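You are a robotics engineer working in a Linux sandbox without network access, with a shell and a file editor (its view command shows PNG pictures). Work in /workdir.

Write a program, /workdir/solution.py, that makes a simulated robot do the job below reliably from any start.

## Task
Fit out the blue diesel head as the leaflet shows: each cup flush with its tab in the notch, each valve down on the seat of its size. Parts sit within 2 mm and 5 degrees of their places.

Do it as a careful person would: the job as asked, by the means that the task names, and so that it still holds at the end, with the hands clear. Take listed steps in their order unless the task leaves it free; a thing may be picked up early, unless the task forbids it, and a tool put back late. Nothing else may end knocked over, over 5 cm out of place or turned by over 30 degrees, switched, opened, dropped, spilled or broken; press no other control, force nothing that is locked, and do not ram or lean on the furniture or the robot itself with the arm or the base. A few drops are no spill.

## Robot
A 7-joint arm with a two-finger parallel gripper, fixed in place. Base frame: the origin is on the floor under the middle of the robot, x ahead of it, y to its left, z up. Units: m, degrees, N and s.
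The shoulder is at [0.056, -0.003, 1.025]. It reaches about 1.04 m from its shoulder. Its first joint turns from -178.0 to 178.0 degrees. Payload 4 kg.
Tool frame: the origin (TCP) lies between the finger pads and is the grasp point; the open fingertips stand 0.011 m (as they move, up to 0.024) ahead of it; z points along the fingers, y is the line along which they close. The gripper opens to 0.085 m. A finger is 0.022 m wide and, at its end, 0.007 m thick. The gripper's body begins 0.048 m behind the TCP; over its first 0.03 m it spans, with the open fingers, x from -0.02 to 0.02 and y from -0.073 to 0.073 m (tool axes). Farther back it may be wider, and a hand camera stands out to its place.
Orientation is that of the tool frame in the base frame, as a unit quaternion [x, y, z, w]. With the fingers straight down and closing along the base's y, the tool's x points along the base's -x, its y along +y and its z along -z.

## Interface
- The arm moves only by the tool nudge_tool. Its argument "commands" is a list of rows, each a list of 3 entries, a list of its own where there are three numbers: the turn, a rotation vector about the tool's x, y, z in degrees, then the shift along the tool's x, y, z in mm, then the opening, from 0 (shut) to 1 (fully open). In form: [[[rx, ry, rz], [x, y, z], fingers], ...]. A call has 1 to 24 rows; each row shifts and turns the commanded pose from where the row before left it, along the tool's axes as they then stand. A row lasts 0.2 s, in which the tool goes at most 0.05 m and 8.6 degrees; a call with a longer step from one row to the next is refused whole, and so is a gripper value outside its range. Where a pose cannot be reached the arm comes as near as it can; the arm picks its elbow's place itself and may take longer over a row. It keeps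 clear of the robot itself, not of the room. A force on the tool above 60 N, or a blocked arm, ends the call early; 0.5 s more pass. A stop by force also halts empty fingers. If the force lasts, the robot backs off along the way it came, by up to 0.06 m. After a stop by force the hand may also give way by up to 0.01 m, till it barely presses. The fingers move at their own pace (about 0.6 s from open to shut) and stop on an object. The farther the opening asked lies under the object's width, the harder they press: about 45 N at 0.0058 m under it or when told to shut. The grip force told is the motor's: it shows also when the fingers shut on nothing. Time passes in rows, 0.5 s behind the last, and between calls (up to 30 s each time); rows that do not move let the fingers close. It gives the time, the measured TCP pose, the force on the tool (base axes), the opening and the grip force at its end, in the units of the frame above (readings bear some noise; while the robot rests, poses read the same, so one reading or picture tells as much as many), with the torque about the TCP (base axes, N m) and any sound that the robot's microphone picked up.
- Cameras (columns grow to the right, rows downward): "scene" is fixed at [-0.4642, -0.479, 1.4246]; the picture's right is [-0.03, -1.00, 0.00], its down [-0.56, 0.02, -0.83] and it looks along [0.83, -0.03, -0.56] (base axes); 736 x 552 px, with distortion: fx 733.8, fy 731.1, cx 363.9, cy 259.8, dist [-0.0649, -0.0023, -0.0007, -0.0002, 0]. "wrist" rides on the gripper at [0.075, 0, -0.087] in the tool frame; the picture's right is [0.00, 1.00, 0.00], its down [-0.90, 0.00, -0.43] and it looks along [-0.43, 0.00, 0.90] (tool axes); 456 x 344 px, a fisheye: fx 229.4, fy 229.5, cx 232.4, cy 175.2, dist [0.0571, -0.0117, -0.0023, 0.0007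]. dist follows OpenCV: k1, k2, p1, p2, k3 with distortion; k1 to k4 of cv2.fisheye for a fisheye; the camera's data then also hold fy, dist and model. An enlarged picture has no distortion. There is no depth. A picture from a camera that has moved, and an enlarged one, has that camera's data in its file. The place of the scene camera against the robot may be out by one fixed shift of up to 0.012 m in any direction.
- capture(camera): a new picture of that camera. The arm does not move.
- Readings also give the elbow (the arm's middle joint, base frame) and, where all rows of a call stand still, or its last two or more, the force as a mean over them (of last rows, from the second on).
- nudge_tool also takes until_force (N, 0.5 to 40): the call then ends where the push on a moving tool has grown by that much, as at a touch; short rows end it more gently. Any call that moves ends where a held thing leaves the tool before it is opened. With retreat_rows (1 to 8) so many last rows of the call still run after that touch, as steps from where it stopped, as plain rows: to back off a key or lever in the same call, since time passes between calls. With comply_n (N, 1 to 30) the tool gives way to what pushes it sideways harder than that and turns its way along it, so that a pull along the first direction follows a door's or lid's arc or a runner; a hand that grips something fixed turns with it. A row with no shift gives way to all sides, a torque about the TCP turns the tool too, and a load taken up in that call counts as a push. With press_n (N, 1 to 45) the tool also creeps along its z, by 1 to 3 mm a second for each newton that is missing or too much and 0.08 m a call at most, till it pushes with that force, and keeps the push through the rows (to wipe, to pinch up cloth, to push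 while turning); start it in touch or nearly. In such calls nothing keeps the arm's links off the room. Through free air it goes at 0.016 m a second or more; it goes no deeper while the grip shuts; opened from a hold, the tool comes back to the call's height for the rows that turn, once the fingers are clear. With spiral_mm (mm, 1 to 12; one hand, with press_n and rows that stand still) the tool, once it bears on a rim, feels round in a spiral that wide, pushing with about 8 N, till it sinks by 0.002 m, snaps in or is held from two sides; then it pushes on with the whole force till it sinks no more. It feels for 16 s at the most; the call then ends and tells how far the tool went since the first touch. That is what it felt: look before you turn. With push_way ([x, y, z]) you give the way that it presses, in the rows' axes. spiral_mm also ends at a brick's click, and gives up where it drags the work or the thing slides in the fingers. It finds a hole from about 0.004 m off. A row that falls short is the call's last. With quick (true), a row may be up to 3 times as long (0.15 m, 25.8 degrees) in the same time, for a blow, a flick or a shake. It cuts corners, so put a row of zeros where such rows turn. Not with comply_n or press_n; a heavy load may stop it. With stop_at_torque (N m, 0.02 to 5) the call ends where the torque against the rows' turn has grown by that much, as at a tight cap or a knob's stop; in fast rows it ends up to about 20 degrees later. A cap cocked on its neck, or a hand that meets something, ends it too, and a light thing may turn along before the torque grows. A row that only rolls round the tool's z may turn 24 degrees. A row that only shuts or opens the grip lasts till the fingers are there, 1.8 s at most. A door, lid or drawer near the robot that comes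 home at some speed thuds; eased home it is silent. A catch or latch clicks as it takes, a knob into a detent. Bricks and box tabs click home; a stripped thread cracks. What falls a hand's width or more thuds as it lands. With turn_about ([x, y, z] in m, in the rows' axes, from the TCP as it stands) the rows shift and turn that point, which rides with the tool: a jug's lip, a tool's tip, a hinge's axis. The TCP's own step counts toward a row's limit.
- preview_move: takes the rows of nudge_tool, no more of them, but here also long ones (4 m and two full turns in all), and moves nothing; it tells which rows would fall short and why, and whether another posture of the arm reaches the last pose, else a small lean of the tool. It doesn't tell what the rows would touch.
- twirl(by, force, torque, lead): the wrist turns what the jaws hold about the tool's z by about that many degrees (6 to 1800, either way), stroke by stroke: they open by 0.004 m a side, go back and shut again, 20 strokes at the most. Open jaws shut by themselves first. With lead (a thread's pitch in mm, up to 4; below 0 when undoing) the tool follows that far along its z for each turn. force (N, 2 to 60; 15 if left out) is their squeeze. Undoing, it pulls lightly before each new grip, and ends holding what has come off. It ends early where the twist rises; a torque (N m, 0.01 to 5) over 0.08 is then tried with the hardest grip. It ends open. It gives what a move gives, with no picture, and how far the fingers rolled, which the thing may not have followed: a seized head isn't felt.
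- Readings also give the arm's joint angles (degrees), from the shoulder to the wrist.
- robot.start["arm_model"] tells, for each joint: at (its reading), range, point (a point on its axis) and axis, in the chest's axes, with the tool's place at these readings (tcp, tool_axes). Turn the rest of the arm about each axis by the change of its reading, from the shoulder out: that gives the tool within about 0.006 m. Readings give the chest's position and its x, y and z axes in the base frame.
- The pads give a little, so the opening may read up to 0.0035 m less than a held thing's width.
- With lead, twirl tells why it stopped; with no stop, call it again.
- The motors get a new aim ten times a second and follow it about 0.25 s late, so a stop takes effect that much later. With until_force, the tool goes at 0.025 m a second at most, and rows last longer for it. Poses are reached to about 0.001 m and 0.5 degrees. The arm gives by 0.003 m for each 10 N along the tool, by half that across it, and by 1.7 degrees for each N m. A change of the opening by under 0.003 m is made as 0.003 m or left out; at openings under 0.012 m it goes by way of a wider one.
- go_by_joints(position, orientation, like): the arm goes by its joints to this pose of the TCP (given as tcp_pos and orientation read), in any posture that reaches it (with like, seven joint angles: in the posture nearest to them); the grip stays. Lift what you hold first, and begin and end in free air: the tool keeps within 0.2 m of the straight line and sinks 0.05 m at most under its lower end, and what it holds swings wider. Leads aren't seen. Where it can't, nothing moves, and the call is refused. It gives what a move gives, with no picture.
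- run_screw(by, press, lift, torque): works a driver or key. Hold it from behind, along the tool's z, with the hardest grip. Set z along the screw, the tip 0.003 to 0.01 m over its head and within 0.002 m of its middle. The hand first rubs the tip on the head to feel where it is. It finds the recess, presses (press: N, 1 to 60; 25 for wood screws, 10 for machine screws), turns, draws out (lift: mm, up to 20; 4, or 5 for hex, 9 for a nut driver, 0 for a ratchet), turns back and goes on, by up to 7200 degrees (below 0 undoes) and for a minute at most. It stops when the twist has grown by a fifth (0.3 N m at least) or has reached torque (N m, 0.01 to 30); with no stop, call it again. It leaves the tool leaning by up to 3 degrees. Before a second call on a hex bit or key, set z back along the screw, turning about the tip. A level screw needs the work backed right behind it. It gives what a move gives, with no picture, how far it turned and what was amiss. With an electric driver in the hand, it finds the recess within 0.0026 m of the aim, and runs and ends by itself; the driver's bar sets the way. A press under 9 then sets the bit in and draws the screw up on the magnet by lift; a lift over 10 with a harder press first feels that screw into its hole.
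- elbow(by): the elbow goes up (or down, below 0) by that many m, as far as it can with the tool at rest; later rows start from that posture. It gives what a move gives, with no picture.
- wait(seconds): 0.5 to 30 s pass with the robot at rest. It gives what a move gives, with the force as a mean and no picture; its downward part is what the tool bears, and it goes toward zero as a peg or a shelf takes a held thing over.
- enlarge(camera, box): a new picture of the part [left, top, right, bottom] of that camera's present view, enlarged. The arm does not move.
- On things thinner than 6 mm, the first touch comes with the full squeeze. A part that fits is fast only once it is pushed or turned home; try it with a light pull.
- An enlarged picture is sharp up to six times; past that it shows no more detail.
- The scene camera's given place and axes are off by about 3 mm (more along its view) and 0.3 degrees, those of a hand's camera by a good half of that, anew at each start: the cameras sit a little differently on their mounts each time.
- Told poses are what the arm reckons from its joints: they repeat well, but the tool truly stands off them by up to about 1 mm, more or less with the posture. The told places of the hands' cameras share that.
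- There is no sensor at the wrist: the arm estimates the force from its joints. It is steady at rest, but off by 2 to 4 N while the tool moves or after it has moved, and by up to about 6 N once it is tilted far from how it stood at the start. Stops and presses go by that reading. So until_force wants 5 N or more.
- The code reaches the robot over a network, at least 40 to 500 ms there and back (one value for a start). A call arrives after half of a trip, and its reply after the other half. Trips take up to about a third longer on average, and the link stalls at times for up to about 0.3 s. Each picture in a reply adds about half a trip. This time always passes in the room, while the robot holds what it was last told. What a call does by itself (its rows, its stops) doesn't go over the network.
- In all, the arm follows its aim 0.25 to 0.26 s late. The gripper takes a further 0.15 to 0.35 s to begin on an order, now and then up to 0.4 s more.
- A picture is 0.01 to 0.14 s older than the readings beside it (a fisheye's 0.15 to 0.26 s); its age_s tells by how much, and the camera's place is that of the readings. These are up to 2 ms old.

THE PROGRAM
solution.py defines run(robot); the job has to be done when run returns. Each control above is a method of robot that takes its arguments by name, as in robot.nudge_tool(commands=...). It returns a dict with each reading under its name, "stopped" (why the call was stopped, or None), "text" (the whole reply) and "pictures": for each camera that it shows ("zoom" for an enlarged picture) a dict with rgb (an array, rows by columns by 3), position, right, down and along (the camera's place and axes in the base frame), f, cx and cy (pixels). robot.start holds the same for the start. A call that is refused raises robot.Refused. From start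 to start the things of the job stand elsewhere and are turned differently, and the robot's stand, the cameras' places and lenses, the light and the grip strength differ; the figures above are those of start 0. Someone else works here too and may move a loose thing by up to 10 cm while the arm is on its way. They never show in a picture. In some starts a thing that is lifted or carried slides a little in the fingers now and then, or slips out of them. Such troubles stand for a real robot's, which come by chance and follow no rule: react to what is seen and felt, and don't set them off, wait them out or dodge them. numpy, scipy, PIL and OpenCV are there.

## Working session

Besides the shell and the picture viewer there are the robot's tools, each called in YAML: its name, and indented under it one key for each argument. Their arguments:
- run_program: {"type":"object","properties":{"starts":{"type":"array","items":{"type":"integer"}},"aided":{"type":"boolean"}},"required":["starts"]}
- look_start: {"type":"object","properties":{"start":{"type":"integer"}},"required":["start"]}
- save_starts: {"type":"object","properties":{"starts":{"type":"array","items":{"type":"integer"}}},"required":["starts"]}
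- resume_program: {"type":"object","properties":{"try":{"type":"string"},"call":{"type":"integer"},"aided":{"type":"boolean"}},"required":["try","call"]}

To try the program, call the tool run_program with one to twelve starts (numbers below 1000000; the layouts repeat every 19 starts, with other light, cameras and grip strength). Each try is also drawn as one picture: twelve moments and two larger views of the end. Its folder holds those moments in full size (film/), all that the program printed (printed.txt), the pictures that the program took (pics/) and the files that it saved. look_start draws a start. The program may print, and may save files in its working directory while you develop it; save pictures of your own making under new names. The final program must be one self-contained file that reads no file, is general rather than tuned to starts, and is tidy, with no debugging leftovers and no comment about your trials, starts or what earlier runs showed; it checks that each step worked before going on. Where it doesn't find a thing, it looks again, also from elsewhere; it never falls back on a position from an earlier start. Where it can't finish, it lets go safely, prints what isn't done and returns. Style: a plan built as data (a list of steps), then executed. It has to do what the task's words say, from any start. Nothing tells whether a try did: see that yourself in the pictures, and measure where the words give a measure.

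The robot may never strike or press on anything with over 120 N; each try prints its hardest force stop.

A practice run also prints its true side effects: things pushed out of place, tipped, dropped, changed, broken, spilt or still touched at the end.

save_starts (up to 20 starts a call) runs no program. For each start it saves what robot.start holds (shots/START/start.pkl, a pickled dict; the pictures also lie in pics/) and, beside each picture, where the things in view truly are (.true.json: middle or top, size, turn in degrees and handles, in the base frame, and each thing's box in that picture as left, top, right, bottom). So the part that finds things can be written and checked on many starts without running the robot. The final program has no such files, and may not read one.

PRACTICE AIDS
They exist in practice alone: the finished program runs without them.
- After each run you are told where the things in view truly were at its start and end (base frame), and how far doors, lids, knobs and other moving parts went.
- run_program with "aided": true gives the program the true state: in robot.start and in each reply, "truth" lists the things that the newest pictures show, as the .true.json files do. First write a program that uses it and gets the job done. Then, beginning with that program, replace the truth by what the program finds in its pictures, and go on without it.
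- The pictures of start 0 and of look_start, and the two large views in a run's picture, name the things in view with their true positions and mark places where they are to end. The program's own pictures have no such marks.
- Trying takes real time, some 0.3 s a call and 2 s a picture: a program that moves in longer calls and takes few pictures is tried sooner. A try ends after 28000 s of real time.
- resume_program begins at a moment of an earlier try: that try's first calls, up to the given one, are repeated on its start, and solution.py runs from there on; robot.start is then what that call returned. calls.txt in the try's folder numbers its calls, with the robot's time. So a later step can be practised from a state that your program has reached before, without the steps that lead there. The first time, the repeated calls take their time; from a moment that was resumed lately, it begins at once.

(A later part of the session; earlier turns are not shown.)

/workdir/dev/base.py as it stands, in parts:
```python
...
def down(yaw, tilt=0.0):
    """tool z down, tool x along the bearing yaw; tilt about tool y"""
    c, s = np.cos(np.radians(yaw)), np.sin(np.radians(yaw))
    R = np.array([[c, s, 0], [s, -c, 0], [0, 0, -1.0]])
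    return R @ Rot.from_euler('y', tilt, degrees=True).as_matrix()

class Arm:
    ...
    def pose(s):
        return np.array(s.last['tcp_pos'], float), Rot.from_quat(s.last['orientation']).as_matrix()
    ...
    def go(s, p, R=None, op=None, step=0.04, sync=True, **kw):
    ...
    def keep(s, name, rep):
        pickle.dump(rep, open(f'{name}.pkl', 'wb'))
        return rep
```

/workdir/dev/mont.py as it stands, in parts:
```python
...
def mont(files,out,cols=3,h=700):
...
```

View /workdir/pics/a.jpg

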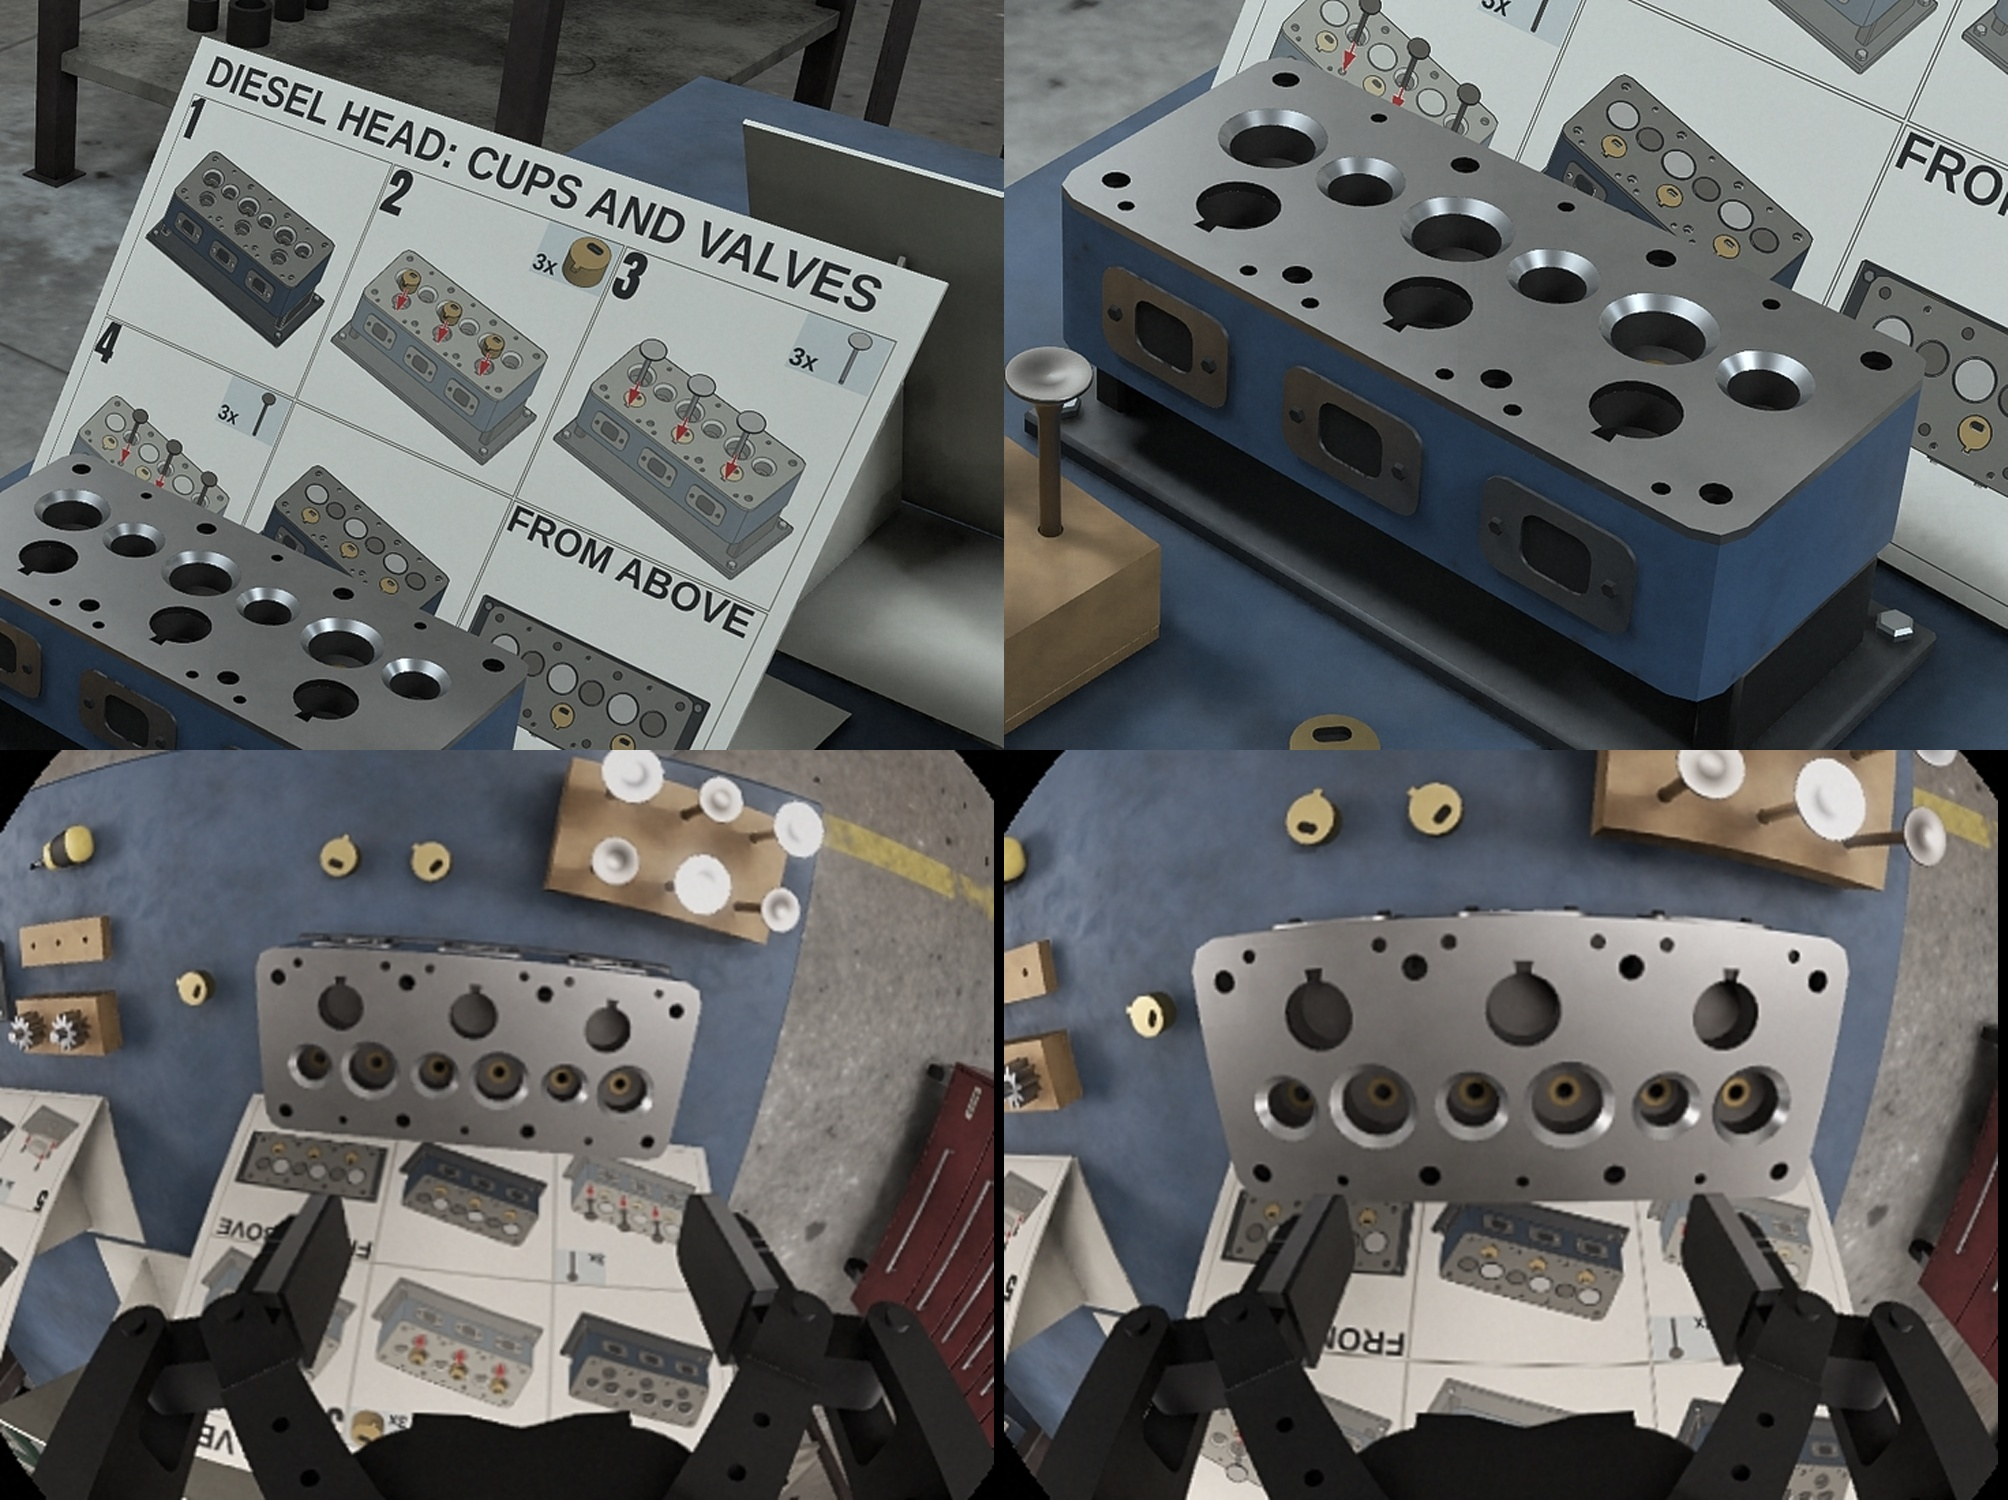

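View /workdir/pics/b.jpg

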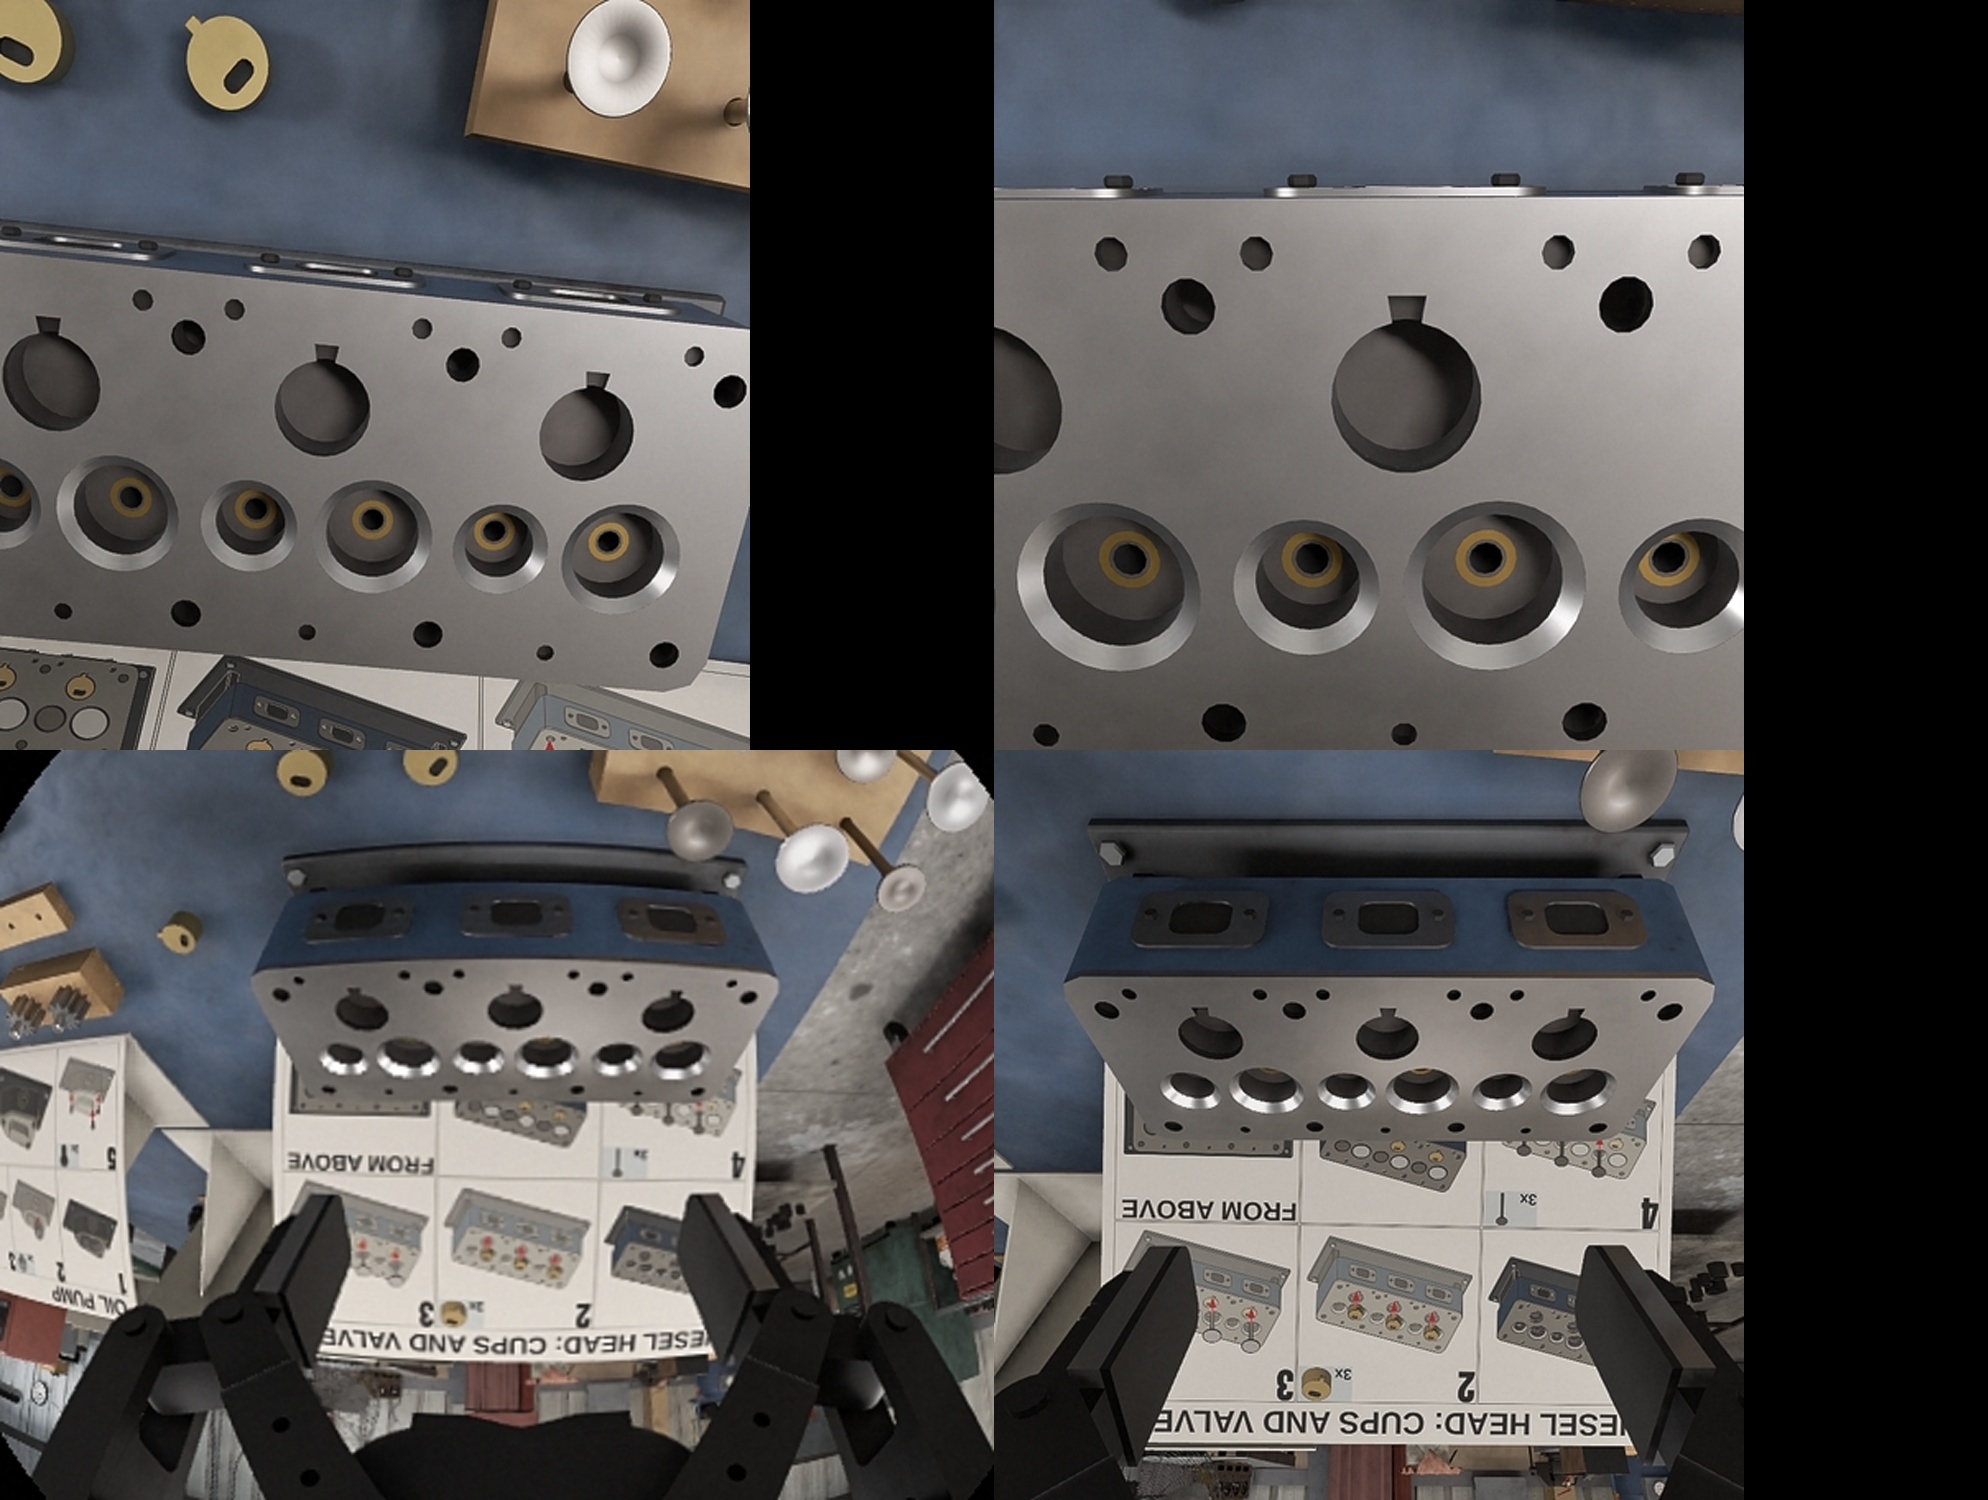

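```bash
cd /workdir; cat > dev/cam.py <<'EOF'
import numpy as np, cv2, pickle
class Cam:
    def __init__(s, pic):
        s.rgb = pic['rgb']; s.p = np.array(pic['position'], float)
        M = np.array([pic['right'], pic['down'], pic['along']], float).T
        u, _, vt = np.linalg.svd(M); s.R = u @ vt
        s.f = np.array([pic['f'], pic.get('fy', pic['f'])]); s.c = np.array([pic['cx'], pic['cy']])
        s.model = pic.get('model'); s.dist = np.array(pic.get('dist', []), float)
    def project(s, P):
        q = (np.asarray(P, float) - s.p) @ s.R
        if s.model == 'fisheye':
            r = np.hypot(q[..., 0], q[..., 1]) + 1e-12; t = np.arctan2(r, q[..., 2]); k = s.dist
            d = t * (1 + k[0]*t**2 + k[1]*t**4 + k[2]*t**6 + k[3]*t**8)
            xy = q[..., :2] * (d / r)[..., None]
        else:
            xy = q[..., :2] / q[..., 2:]
            if s.model == 'radial':
                k1, k2, p1, p2, k3 = s.dist; x, y = xy[..., 0], xy[..., 1]; r2 = x*x + y*y
                g = 1 + k1*r2 + k2*r2**2 + k3*r2**3
                xy = np.stack([x*g + 2*p1*x*y + p2*(r2 + 2*x*x), y*g + p1*(r2 + 2*y*y) + 2*p2*x*y], -1)
        return xy * s.f + s.c
    def ray(s, uv):
        xy = (np.asarray(uv, float) - s.c) / s.f
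        d = np.concatenate([xy, np.ones_like(xy[..., :1])], -1) @ s.R.T
        return d / np.linalg.norm(d, axis=-1, keepdims=True)
    def rect(s, o, ex, ey, nx, ny):
        g = o + np.arange(nx)[None, :, None] * ex + np.arange(ny)[:, None, None] * ey
        m = s.project(g).astype(np.float32)
        return cv2.remap(s.rgb, m[..., 0], m[..., 1], cv2.INTER_CUBIC)
def load(f, k=None):
    r = pickle.load(open(f, 'rb')); p = r['pictures']
    return Cam(p[k] if k else list(p.values())[0])
def tri(obs):
    A = np.zeros((3, 3)); b = np.zeros(3)
    for c, uv in obs:
        d = c.ray(uv); M = np.eye(3) - np.outer(d, d); A += M; b += M @ c.p
    return np.linalg.solve(A, b)
EOF
cat > dev/t1.py <<'EOF'
import sys; sys.path.insert(0,'dev')
from cam import *
D='runs/002_start0/'
z0,z1,z3=[load(D+n+'.pkl') for n in ('z0','z1','leaf3')]
k=456/750
for a,b,c in [((188,337),(1188-994,306),(1294-994,1011-750)),((463,364),(1626-994,304),(1482-994,1011-750)),((186,613),(1224-994,722),(1316-994,1127-750)),((428,634),(1585-994,721),(1457-994,1127-750))]:
    print(tri([(z0,np.array(a)*k),(z1,np.array(b)*k),(z3,np.array(c)*k)]))
print(tri([(z0,np.array((372,519))*k),(z1,np.array((1486-994,557))*k)]))
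EOF
python3 dev/t1.py
```

```text
[ 0.26673544 -0.61687604  0.8548452 ]
[ 0.32298814 -0.5601778   0.85466261]
[ 0.32934037 -0.67876296  0.85418301]
[ 0.38587686 -0.62226591  0.85366798]
[ 0.34651923 -0.61418059  0.83985598]
```

```bash
cd /workdir; cat > dev/t2.py <<'EOF'
import sys; sys.path.insert(0,'dev')
from cam import *
D='runs/002_start0/'
P=np.array([[0.26673544,-0.61687604],[0.32298814,-0.5601778],[0.32934037,-0.67876296],[0.38587686,-0.62226591]])
o=P.mean(0); u=(P[1]-P[0]+P[3]-P[2]); u/=np.linalg.norm(u); v=np.array([-u[1],u[0]])
print(o,np.degrees(np.arctan2(u[1],u[0])),v)
u=np.r_[u,0]; v=np.r_[v,0]; o=np.r_[o,0.8545]
out=[]
for n in ('w1','z0','leaf3'):
    c=load(D+n+'.pkl')
    s=0.0002
    im=c.rect(o-u*0.15+v*0.07,u*s,-v*s,1500,700)
    for x in range(0,1500,50): cv2.line(im,(x,0),(x,12 if x%250 else 30),(255,0,0),1)
    for y in range(0,700,50): cv2.line(im,(0,y),(12 if (y-100)%250 else 30,y),(255,0,0),1)
    out.append(im)
cv2.imwrite('pics/a.jpg',np.vstack(out)[:,:,::-1])
EOF
python3 dev/t2.py
```

```text
[ 0.3262352  -0.61952068] 45.102961898153545 [-0.70837633  0.70583495]
```

View /workdir/pics/a.jpg

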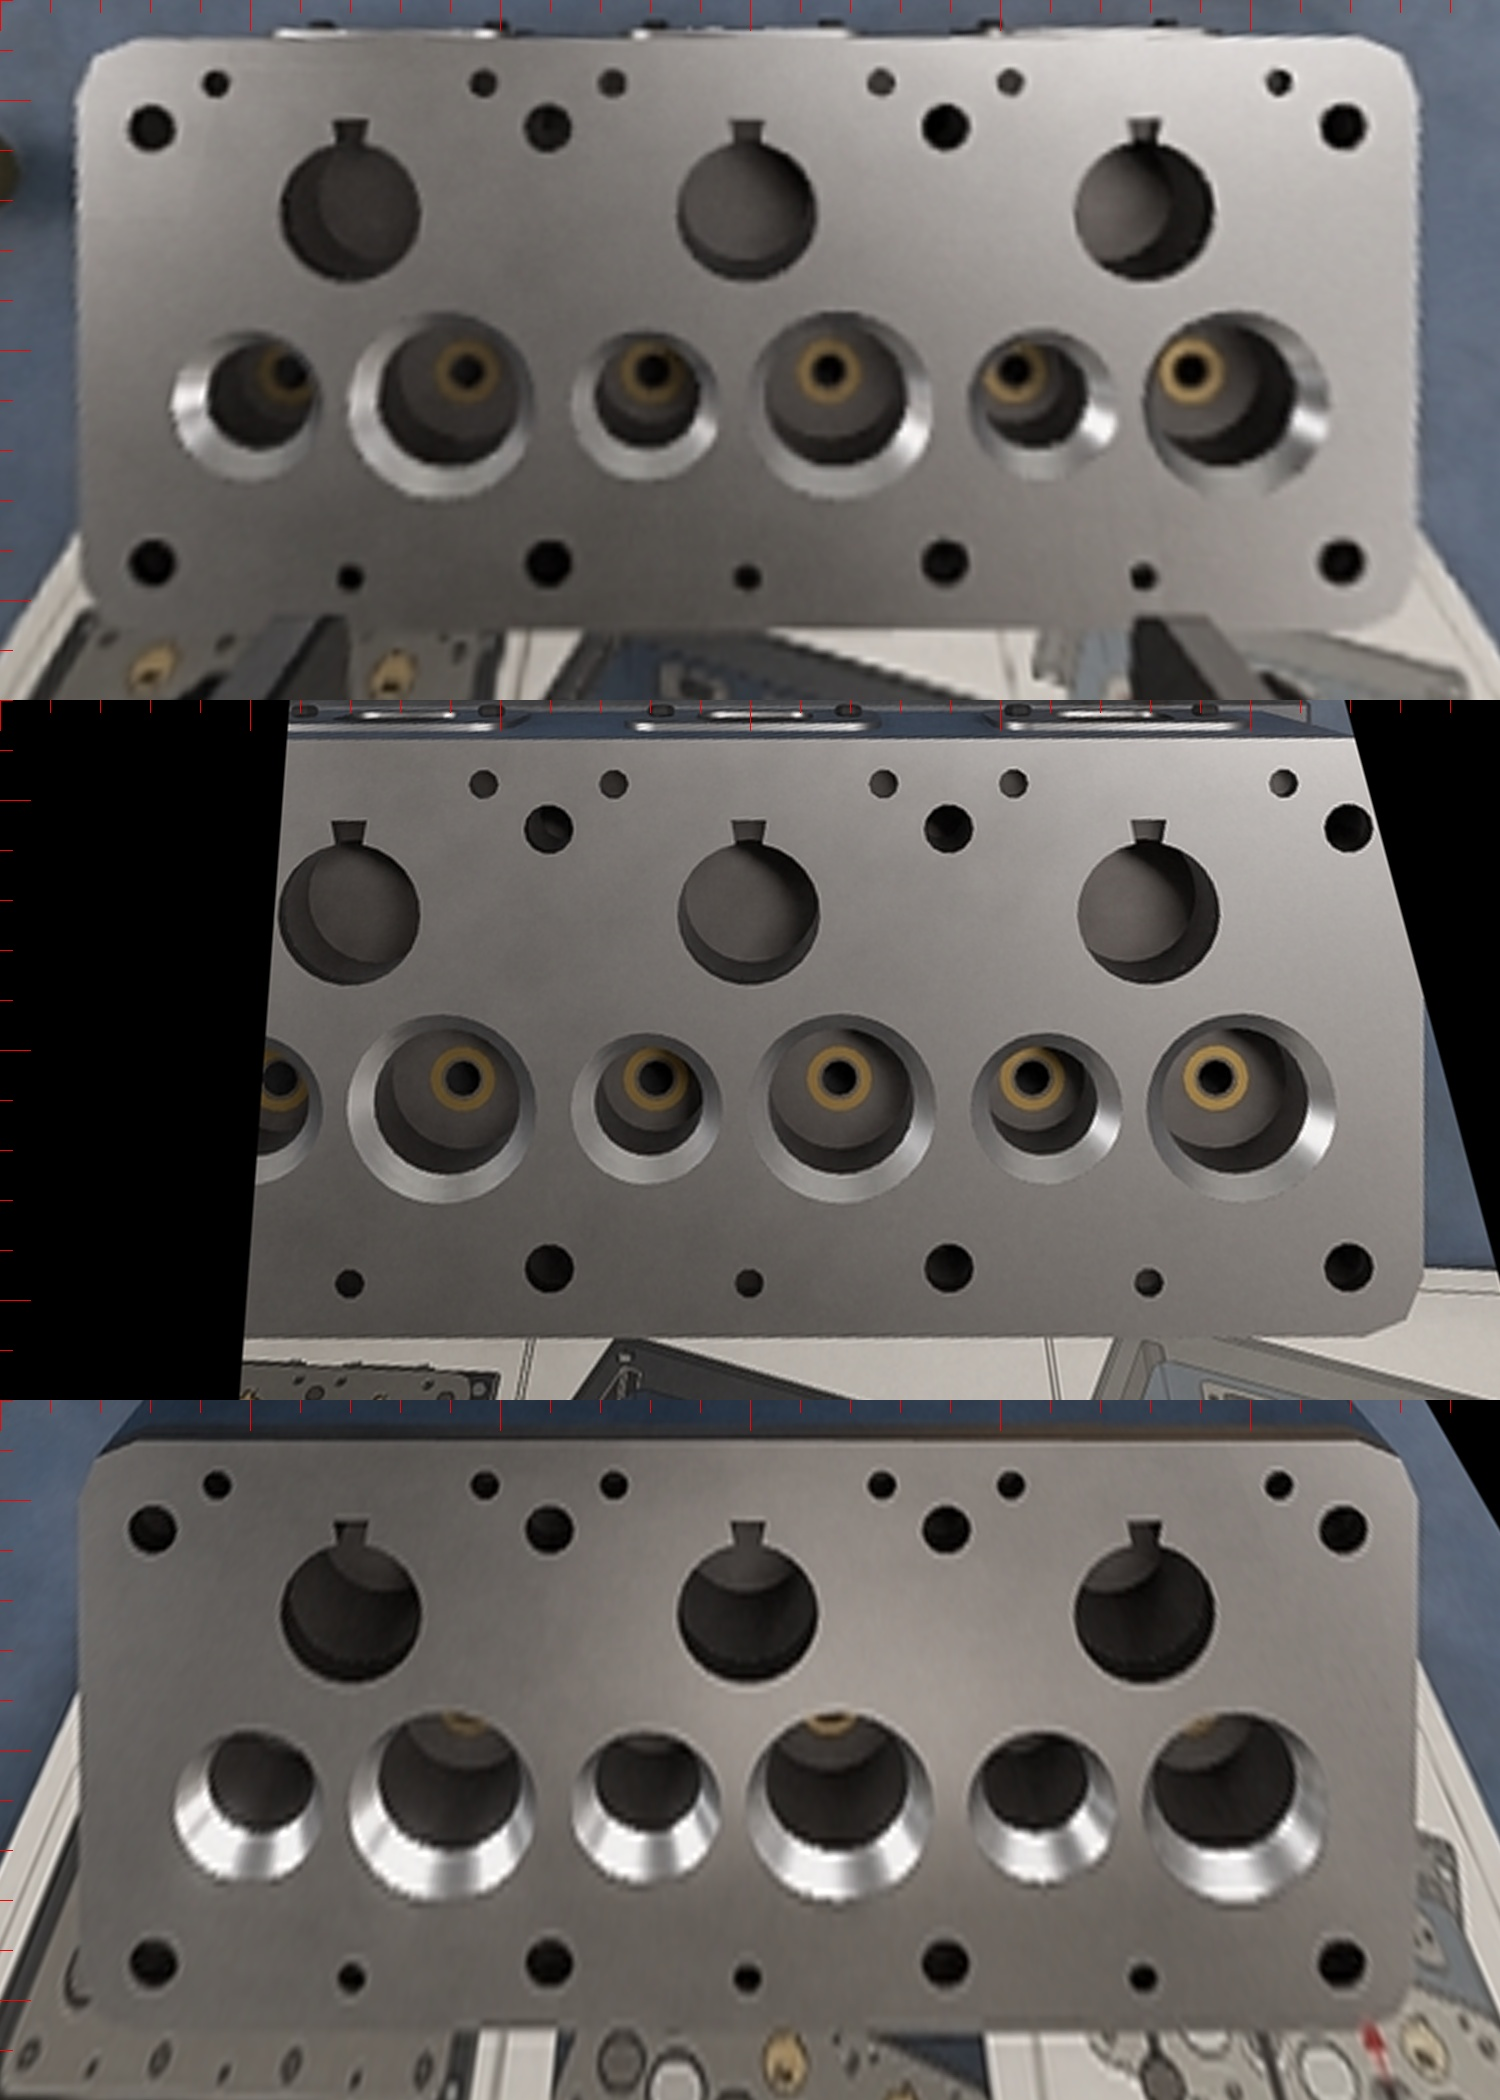

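```bash
cd /workdir; cat > dev/e2.py <<'EOF'
def run(robot):
    a = Arm(robot)
    def still(n=1): 
        a.last = robot.nudge_tool(commands=[[[0,0,0],[0,0,0],a.open]]*n)
        print('still', a.last['tcp_pos'], a.last['orientation'], a.last['force'], a.last['width'], a.last['finger_force'], a.last['time_s'])
    a.go([0.15, -0.45, 0.95], down(180), sync=False)
    still(); still()
    def sc(name):
        p = a.pose()[0]; s = robot.start['pictures']['scene']
        d = p + [0,0,0.07] - s['position']; z = d @ s['along']
        u, v = s['cx'] + s['f'] * d @ s['right'] / z, s['cy'] + s['f'] * d @ s['down'] / z
        a.keep(name, robot.enlarge(camera='scene', box=[int(max(0,u-200)), int(max(0,v-150)), int(u+200), int(v+150)]))
    a.go([0.15, -0.45, 0.95], down(180), op=0.55, sync=False); still(); sc('g0')
    a.go([0.15, -0.45, 0.95], down(270), sync=False); still(); sc('g1')
    for d in (0.3, 0.3, 0.3, -0.3, -0.3, -0.3, 0.1, 0.1, 0.1):
        a.go(a.p + [d/1000, 0, 0], sync=False)
    a.go([0.15, -0.45, 0.95], down(180), sync=False)
    # cup
    c = np.array([0.206, -0.569, 0.758]); R = down(184)
    a.go(c + [0, 0, 0.06], R, sync=False)
    a.keep('c0', robot.capture(camera='wrist'))
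    a.keep('c1', robot.enlarge(camera='wrist', box=[170, 130, 294, 254]))
    a.go(c + [0, 0, 0.016], R, sync=False, step=0.01)
    a.keep('c2', robot.enlarge(camera='wrist', box=[170, 160, 294, 284]))
    a.open = 0.0; still(); still()
    a.keep('c3', robot.enlarge(camera='wrist', box=[170, 160, 294, 284]))
    a.go(c + [0, 0, 0.15], R, sync=False)
    a.keep('c4', robot.enlarge(camera='wrist', box=[170, 160, 294, 284]))
    a.go([0.15, -0.45, 0.90], down(270), sync=False); 
    p = a.pose()[0]; s = robot.start['pictures']['scene']
    def sc2(name, dz, h):
        p = a.pose()[0]
        d = p + [0,0,dz] - s['position']; z = d @ s['along']
        u, v = s['cx'] + s['f'] * d @ s['right'] / z, s['cy'] + s['f'] * d @ s['down'] / z
        a.keep(name, robot.enlarge(camera='scene', box=[int(max(0,u-h*4/3)), int(max(0,v-h)), int(u+h*4/3), int(v+h)]))
    sc2('c5', -0.02, 46)
    o = np.array([0.3262, -0.6195, 0.8545]); u = np.array([0.7059, 0.7083, 0]); v = np.array([-0.7083, 0.7059, 0])
    t = o + v * 0.027
    a.go(t + [0, 0, 0.07], down(135.1), sync=False)
    a.go(t + [0, 0, 0.040], down(135.1), sync=False)
    a.keep('c6', robot.enlarge(camera='wrist', box=[132, 110, 332, 310]))
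    a.keep('c7', robot.capture(camera='wrist'))
    a.go(t + [0, 0, 0.016], sync=False, step=0.004, until_force=8)
    print(a.last['text'])
    a.keep('c8', robot.enlarge(camera='wrist', box=[170, 160, 294, 284]))
EOF
cat dev/base.py dev/e2.py > solution.py
```

```text
(no output)
```

run_program:
  starts: [0]
  aided: true

```text
start 0: the program ran to its end; ended at 40 s after 37 calls; force stops 0; side effects: diesel cup is still touched; picture: runs/003_start0/film.png
truly, at the start (base frame, m): large intake valve middle [0.329, -0.446, 0.795], turned -139.0 degrees; small exhaust valve middle [0.371, -0.41, 0.795], turned -139.0 degrees; precombustion cup middle [0.206, -0.569, 0.749], turned -86.0 degrees; large intake valve middle [0.335, -0.369, 0.795], turned -139.0 degrees; small exhaust valve middle [0.287, -0.482, 0.795], turned -139.0 degrees; precombustion cup middle [0.156, -0.616, 0.749], turned -154.0 degrees; large intake valve middle [0.252, -0.441, 0.795], turned -139.0 degrees; small exhaust valve middle [0.294, -0.405, 0.795], turned -139.0 degrees; precombustion cup middle [0.136, -0.787, 0.749], turned -68.0 degrees; valve block middle [0.311, -0.426, 0.76], turned -139.0 degrees
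truly, at the end (base frame, m): large intake valve middle [0.329, -0.446, 0.795], turned -139.0 degrees; small exhaust valve middle [0.371, -0.41, 0.795], turned -139.0 degrees; precombustion cup middle [0.308, -0.6, 0.864], turned -134.0 degrees; large intake valve middle [0.335, -0.369, 0.795], turned -139.0 degrees; small exhaust valve middle [0.287, -0.482, 0.795], turned -139.0 degrees; precombustion cup middle [0.156, -0.616, 0.749], turned -154.0 degrees; large intake valve middle [0.252, -0.441, 0.795], turned -139.0 degrees; small exhaust valve middle [0.294, -0.405, 0.795], turned -139.0 degrees; precombustion cup middle [0.136, -0.787, 0.749], turned -68.0 degrees; leaflet middle [0.46, -0.75, 0.873], turned -137.0 degrees; valve block middle [0.311, -0.426, 0.76], turned -139.0 degrees; new gear middle [0.066, -0.903, 0.778], turned -135.0 degrees; gear block middle [0.043, -0.926, 0.755], turned -135.0 degrees; screw block middle [-0.014, -0.87, 0.747], turned -135.0 degrees; stubby screwdriver middle [-0.074, -0.81, 0.756], turned -127.0 degrees
.5] deg [ 0.16 -0.   -0.  ] F [-1.3, -2.1, 1.6] w 0.0471 None [] 15.8 [-86.0, 26.0, -10.4, 92.0, 5.0, 62.5, -15.6]
go [ 0.1503 -0.45    0.95  ] err mm [-0.7 -0.1 -0.5] deg [ 0.16 -0.   -0.  ] F [-1.3, -2.1, 1.6] w 0.0471 None [] 16.6 [-86.0, 26.0, -10.4, 92.0, 5.0, 62.5, -15.6]
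go [ 0.15 -0.45  0.95] err mm [ 0.   0.4 -0.1] deg [-0.   -0.11  0.11] F [0.0, -1.6, 0.1] w 0.0471 None [] 19.7 [-72.0, 25.2, 10.1, 92.7, -4.9, 62.4, -96.7]
go [ 0.206 -0.569  0.818] err mm [0.2 0.3 0.7] deg [0.22 0.24 0.22] F [-3.6, 0.4, 0.1] w 0.0471 None [] 22.0 [-71.5, 49.7, 8.0, 72.9, -7.0, 57.7, -95.8]
go [ 0.206 -0.569  0.774] err mm [-0.8  0.6  0.2] deg [0.11 0.23 0.22] F [-0.2, -0.7, 2.9] w 0.0471 None [] 23.9 [-71.5, 53.3, 8.1, 74.6, -7.8, 52.5, -95.1]
still [0.2059, -0.5689, 0.7744] [-0.033, 0.999, -0.001, -0.003] [-1.0, -0.4, 4.3] 0.0279 44.8 26.7
still [0.2058, -0.5689, 0.7744] [-0.033, 0.999, -0.001, -0.002] [-0.4, -0.6, 4.4] 0.0279 44.3 27.5
go [ 0.206 -0.569  0.908] err mm [-0.5  0.6 -0.6] deg [0.11 0.23 0.22] F [-1.4, -0.8, -1.6] w 0.0279 None [] 29.1 [-71.4, 43.9, 8.7, 66.9, -6.1, 69.5, -96.4]
go [ 0.15 -0.45  0.9 ] err mm [-0.7  0.5 -1. ] deg [-0.08  0.08 -0.  ] F [0.1, -1.5, -0.8] w 0.0279 None [] 32.2 [-87.6, 29.8, -12.9, 96.7, 8.0, 54.4, -18.4]
go [ 0.3071 -0.6004  0.9245] err mm [ 0.22  1.14 -1.2 ] deg [-0.21  0.09 -0.23] F [0.2, -0.9, -0.9] w 0.0279 None [] 36.7 [-60.8, 53.8, 20.4, 45.1, -16.6, 83.4, -149.5]
go [ 0.3071 -0.6004  0.8945] err mm [-0.18  0.94 -1.  ] deg [-0.26 -0.02 -0.34] F [-0.2, -1.4, -0.8] w 0.0279 None [] 37.6 [-60.5, 54.7, 20.3, 48.7, -17.0, 78.9, -148.7]
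go [ 0.3071 -0.6004  0.8705] err mm [-0.28  0.84 18.7 ] deg [-0.26 -0.02 -0.34] F [-1.7, -2.3, 0.5] w 0.0279 stopped in row 5: the force on the tool changed by as much as was asked; the commanded pose now lies on the row's line, as far along as the tool got [] 39.5 [-60.4, 55.0, 20.4, 48.9, -17.1, 78.5, -148.6]
time_s: 39.5
tcp_pos: [0.3068, -0.5996, 0.8892]
orientation: [0.379, 0.925, 0.002, 0.001]
force: [-1.7, -2.3, 0.5]
wrist_torque: [0.46, -0.23, -0.04]
width: 0.0279
finger_force: 44.6
joint angles: [-60.4, 55.0, 20.4, 48.9, -17.1, 78.5, -148.6]
elbow: [0.2258, -0.3041, 1.2641]
joints allow a turn about the tool's z of: [30.0, -350.0]
chest position: [-0.0, -0.0001, 1.0247]
chest axes: [[1.0, 0.0, 0.0], [0.0, 1.0, 0.0], [0.0, 0.0, 1.0]]
stopped in row 5: the force on the tool changed by as much as was asked; the commanded pose now lies on the row's line, as far along as the tool got
```

```bash
cd /workdir; D=runs/003_start0; head -18 $D/printed.txt | cut -c1-170; ls $D/pics | grep png | tr '\n' ' '; cat > dev/pk.py <<'EOF'
import sys; sys.path.insert(0,'dev')
from cam import *; from mont import mont
D=sys.argv[1]
mont([load(f'{D}/{n}.pkl').rgb[:,:,::-1] for n in sys.argv[5:]],sys.argv[2],int(sys.argv[3]),int(sys.argv[4]))
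EOF
python3 dev/pk.py $D pics/a.jpg 3 500 g0 g1 c5; python3 dev/pk.py $D pics/b.jpg 3 520 c1 c2 c3 c4 c6 c8
```

```text
go [ 0.15 -0.45  0.95] err mm [-0.5 -0.1 -1. ] deg [-0.23 -0.11 -0.  ] F [-0.3, -0.1, -0.7] w 0.0853 None [] 1.8 [-72.4, 25.5, 9.7, 92.4, -4.9, 62.7, -96.6]
still [0.15, -0.4493, 0.9493] [0.0, 1.0, 0.0, 0.0] [-0.1, 0.2, -0.3] 0.0853 0.1 2.6
still [0.15, -0.4494, 0.9494] [0.0, 1.0, 0.0, 0.0] [-0.2, 0.3, -0.3] 0.0853 0.1 3.4
go [ 0.15 -0.45  0.95] err mm [ 0.   0.6 -0.6] deg [ 0.  0. -0.] F [-0.2, 0.3, -0.3] w 0.0471 None [] 4.6 [-72.1, 25.3, 9.8, 92.6, -4.7, 62.5, -96.8]
still [0.15, -0.4494, 0.9494] [0.0, 1.0, 0.0, 0.0] [-0.2, 0.3, -0.4] 0.0471 0.1 5.4
go [ 0.15 -0.45  0.95] err mm [-0.5 -0.3 -0.4] deg [ 0.08 -0.08 -0.16] F [-0.9, -1.7, 0.5] w 0.0471 None [] 8.5 [-86.1, 26.0, -10.4, 92.0, 5.0, 62.5, -15.5]
still [0.1495, -0.4503, 0.9495] [0.707, -0.707, 0.001, -0.001] [-0.9, -1.8, 0.5] 0.0471 0.1 9.3
go [ 0.1503 -0.45    0.95  ] err mm [-0.8 -0.3 -0.4] deg [ 0.16 -0.   -0.  ] F [-0.8, -1.7, 0.5] w 0.0471 None [] 10.2 [-86.0, 26.0, -10.4, 92.0, 5.0, 62.5, -15.6]
go [ 0.1506 -0.45    0.95  ] err mm [-1.1 -0.3 -0.4] deg [ 0.16 -0.   -0.  ] F [-0.9, -1.7, 0.5] w 0.0471 None [] 11.0 [-86.0, 26.0, -10.4, 92.0, 5.0, 62.5, -15.6]
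go [ 0.1509 -0.45    0.95  ] err mm [-0.1 -0.4 -0.6] deg [ 0.16 -0.   -0.  ] F [-0.7, -2.0, 0.8] w 0.0471 None [] 11.8 [-85.9, 26.0, -10.4, 91.9, 5.0, 62.5, -15.8]
go [ 0.1506 -0.45    0.95  ] err mm [ 0.1 -0.4 -0.6] deg [ 0.16 -0.   -0.  ] F [-0.7, -2.1, 0.8] w 0.0471 None [] 12.6 [-85.9, 26.0, -10.4, 91.9, 5.0, 62.5, -15.8]
go [ 0.1503 -0.45    0.95  ] err mm [-0.8  0.  -0.6] deg [ 0.16 -0.   -0.  ] F [-1.3, -2.1, 1.6] w 0.0471 None [] 13.4 [-86.0, 26.0, -10.4, 92.0, 5.0, 62.5, -15.6]
go [ 0.15 -0.45  0.95] err mm [-0.5 -0.1 -0.4] deg [ 0.16 -0.   -0.  ] F [-1.3, -2.1, 1.6] w 0.0471 None [] 14.2 [-86.0, 26.0, -10.4, 92.0, 5.0, 62.5, -15.6]
go [ 0.1501 -0.45    0.95  ] err mm [-0.6 -0.1 -0.5] deg [ 0.16 -0.   -0.  ] F [-1.3, -2.1, 1.6] w 0.0471 None [] 15.1 [-86.0, 26.0, -10.4, 92.0, 5.0, 62.5, -15.6]
go [ 0.1502 -0.45    0.95  ] err mm [-0.7  0.  -0.5] deg [ 0.16 -0.   -0.  ] F [-1.3, -2.1, 1.6] w 0.0471 None [] 15.8 [-86.0, 26.0, -10.4, 92.0, 5.0, 62.5, -15.6]
go [ 0.1503 -0.45    0.95  ] err mm [-0.7 -0.1 -0.5] deg [ 0.16 -0.   -0.  ] F [-1.3, -2.1, 1.6] w 0.0471 None [] 16.6 [-86.0, 26.0, -10.4, 92.0, 5.0, 62.5, -15.6]
go [ 0.15 -0.45  0.95] err mm [ 0.   0.4 -0.1] deg [-0.   -0.11  0.11] F [0.0, -1.6, 0.1] w 0.0471 None [] 19.7 [-72.0, 25.2, 10.1, 92.7, -4.9, 62.4, -96.7]
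go [ 0.206 -0.569  0.818] err mm [0.2 0.3 0.7] deg [0.22 0.24 0.22] F [-3.6, 0.4, 0.1] w 0.0471 None [] 22.0 [-71.5, 49.7, 8.0, 72.9, -7.0, 57.7, -95.8]
000_scene.png 000_wrist.png 007_zoom.png 010_zoom.png 025_wrist.png 026_zoom.png 028_zoom.png 032_zoom.png 034_zoom.png 036_zoom.png 040_zoom.png 041_wrist.png 043_zoom.png 
```

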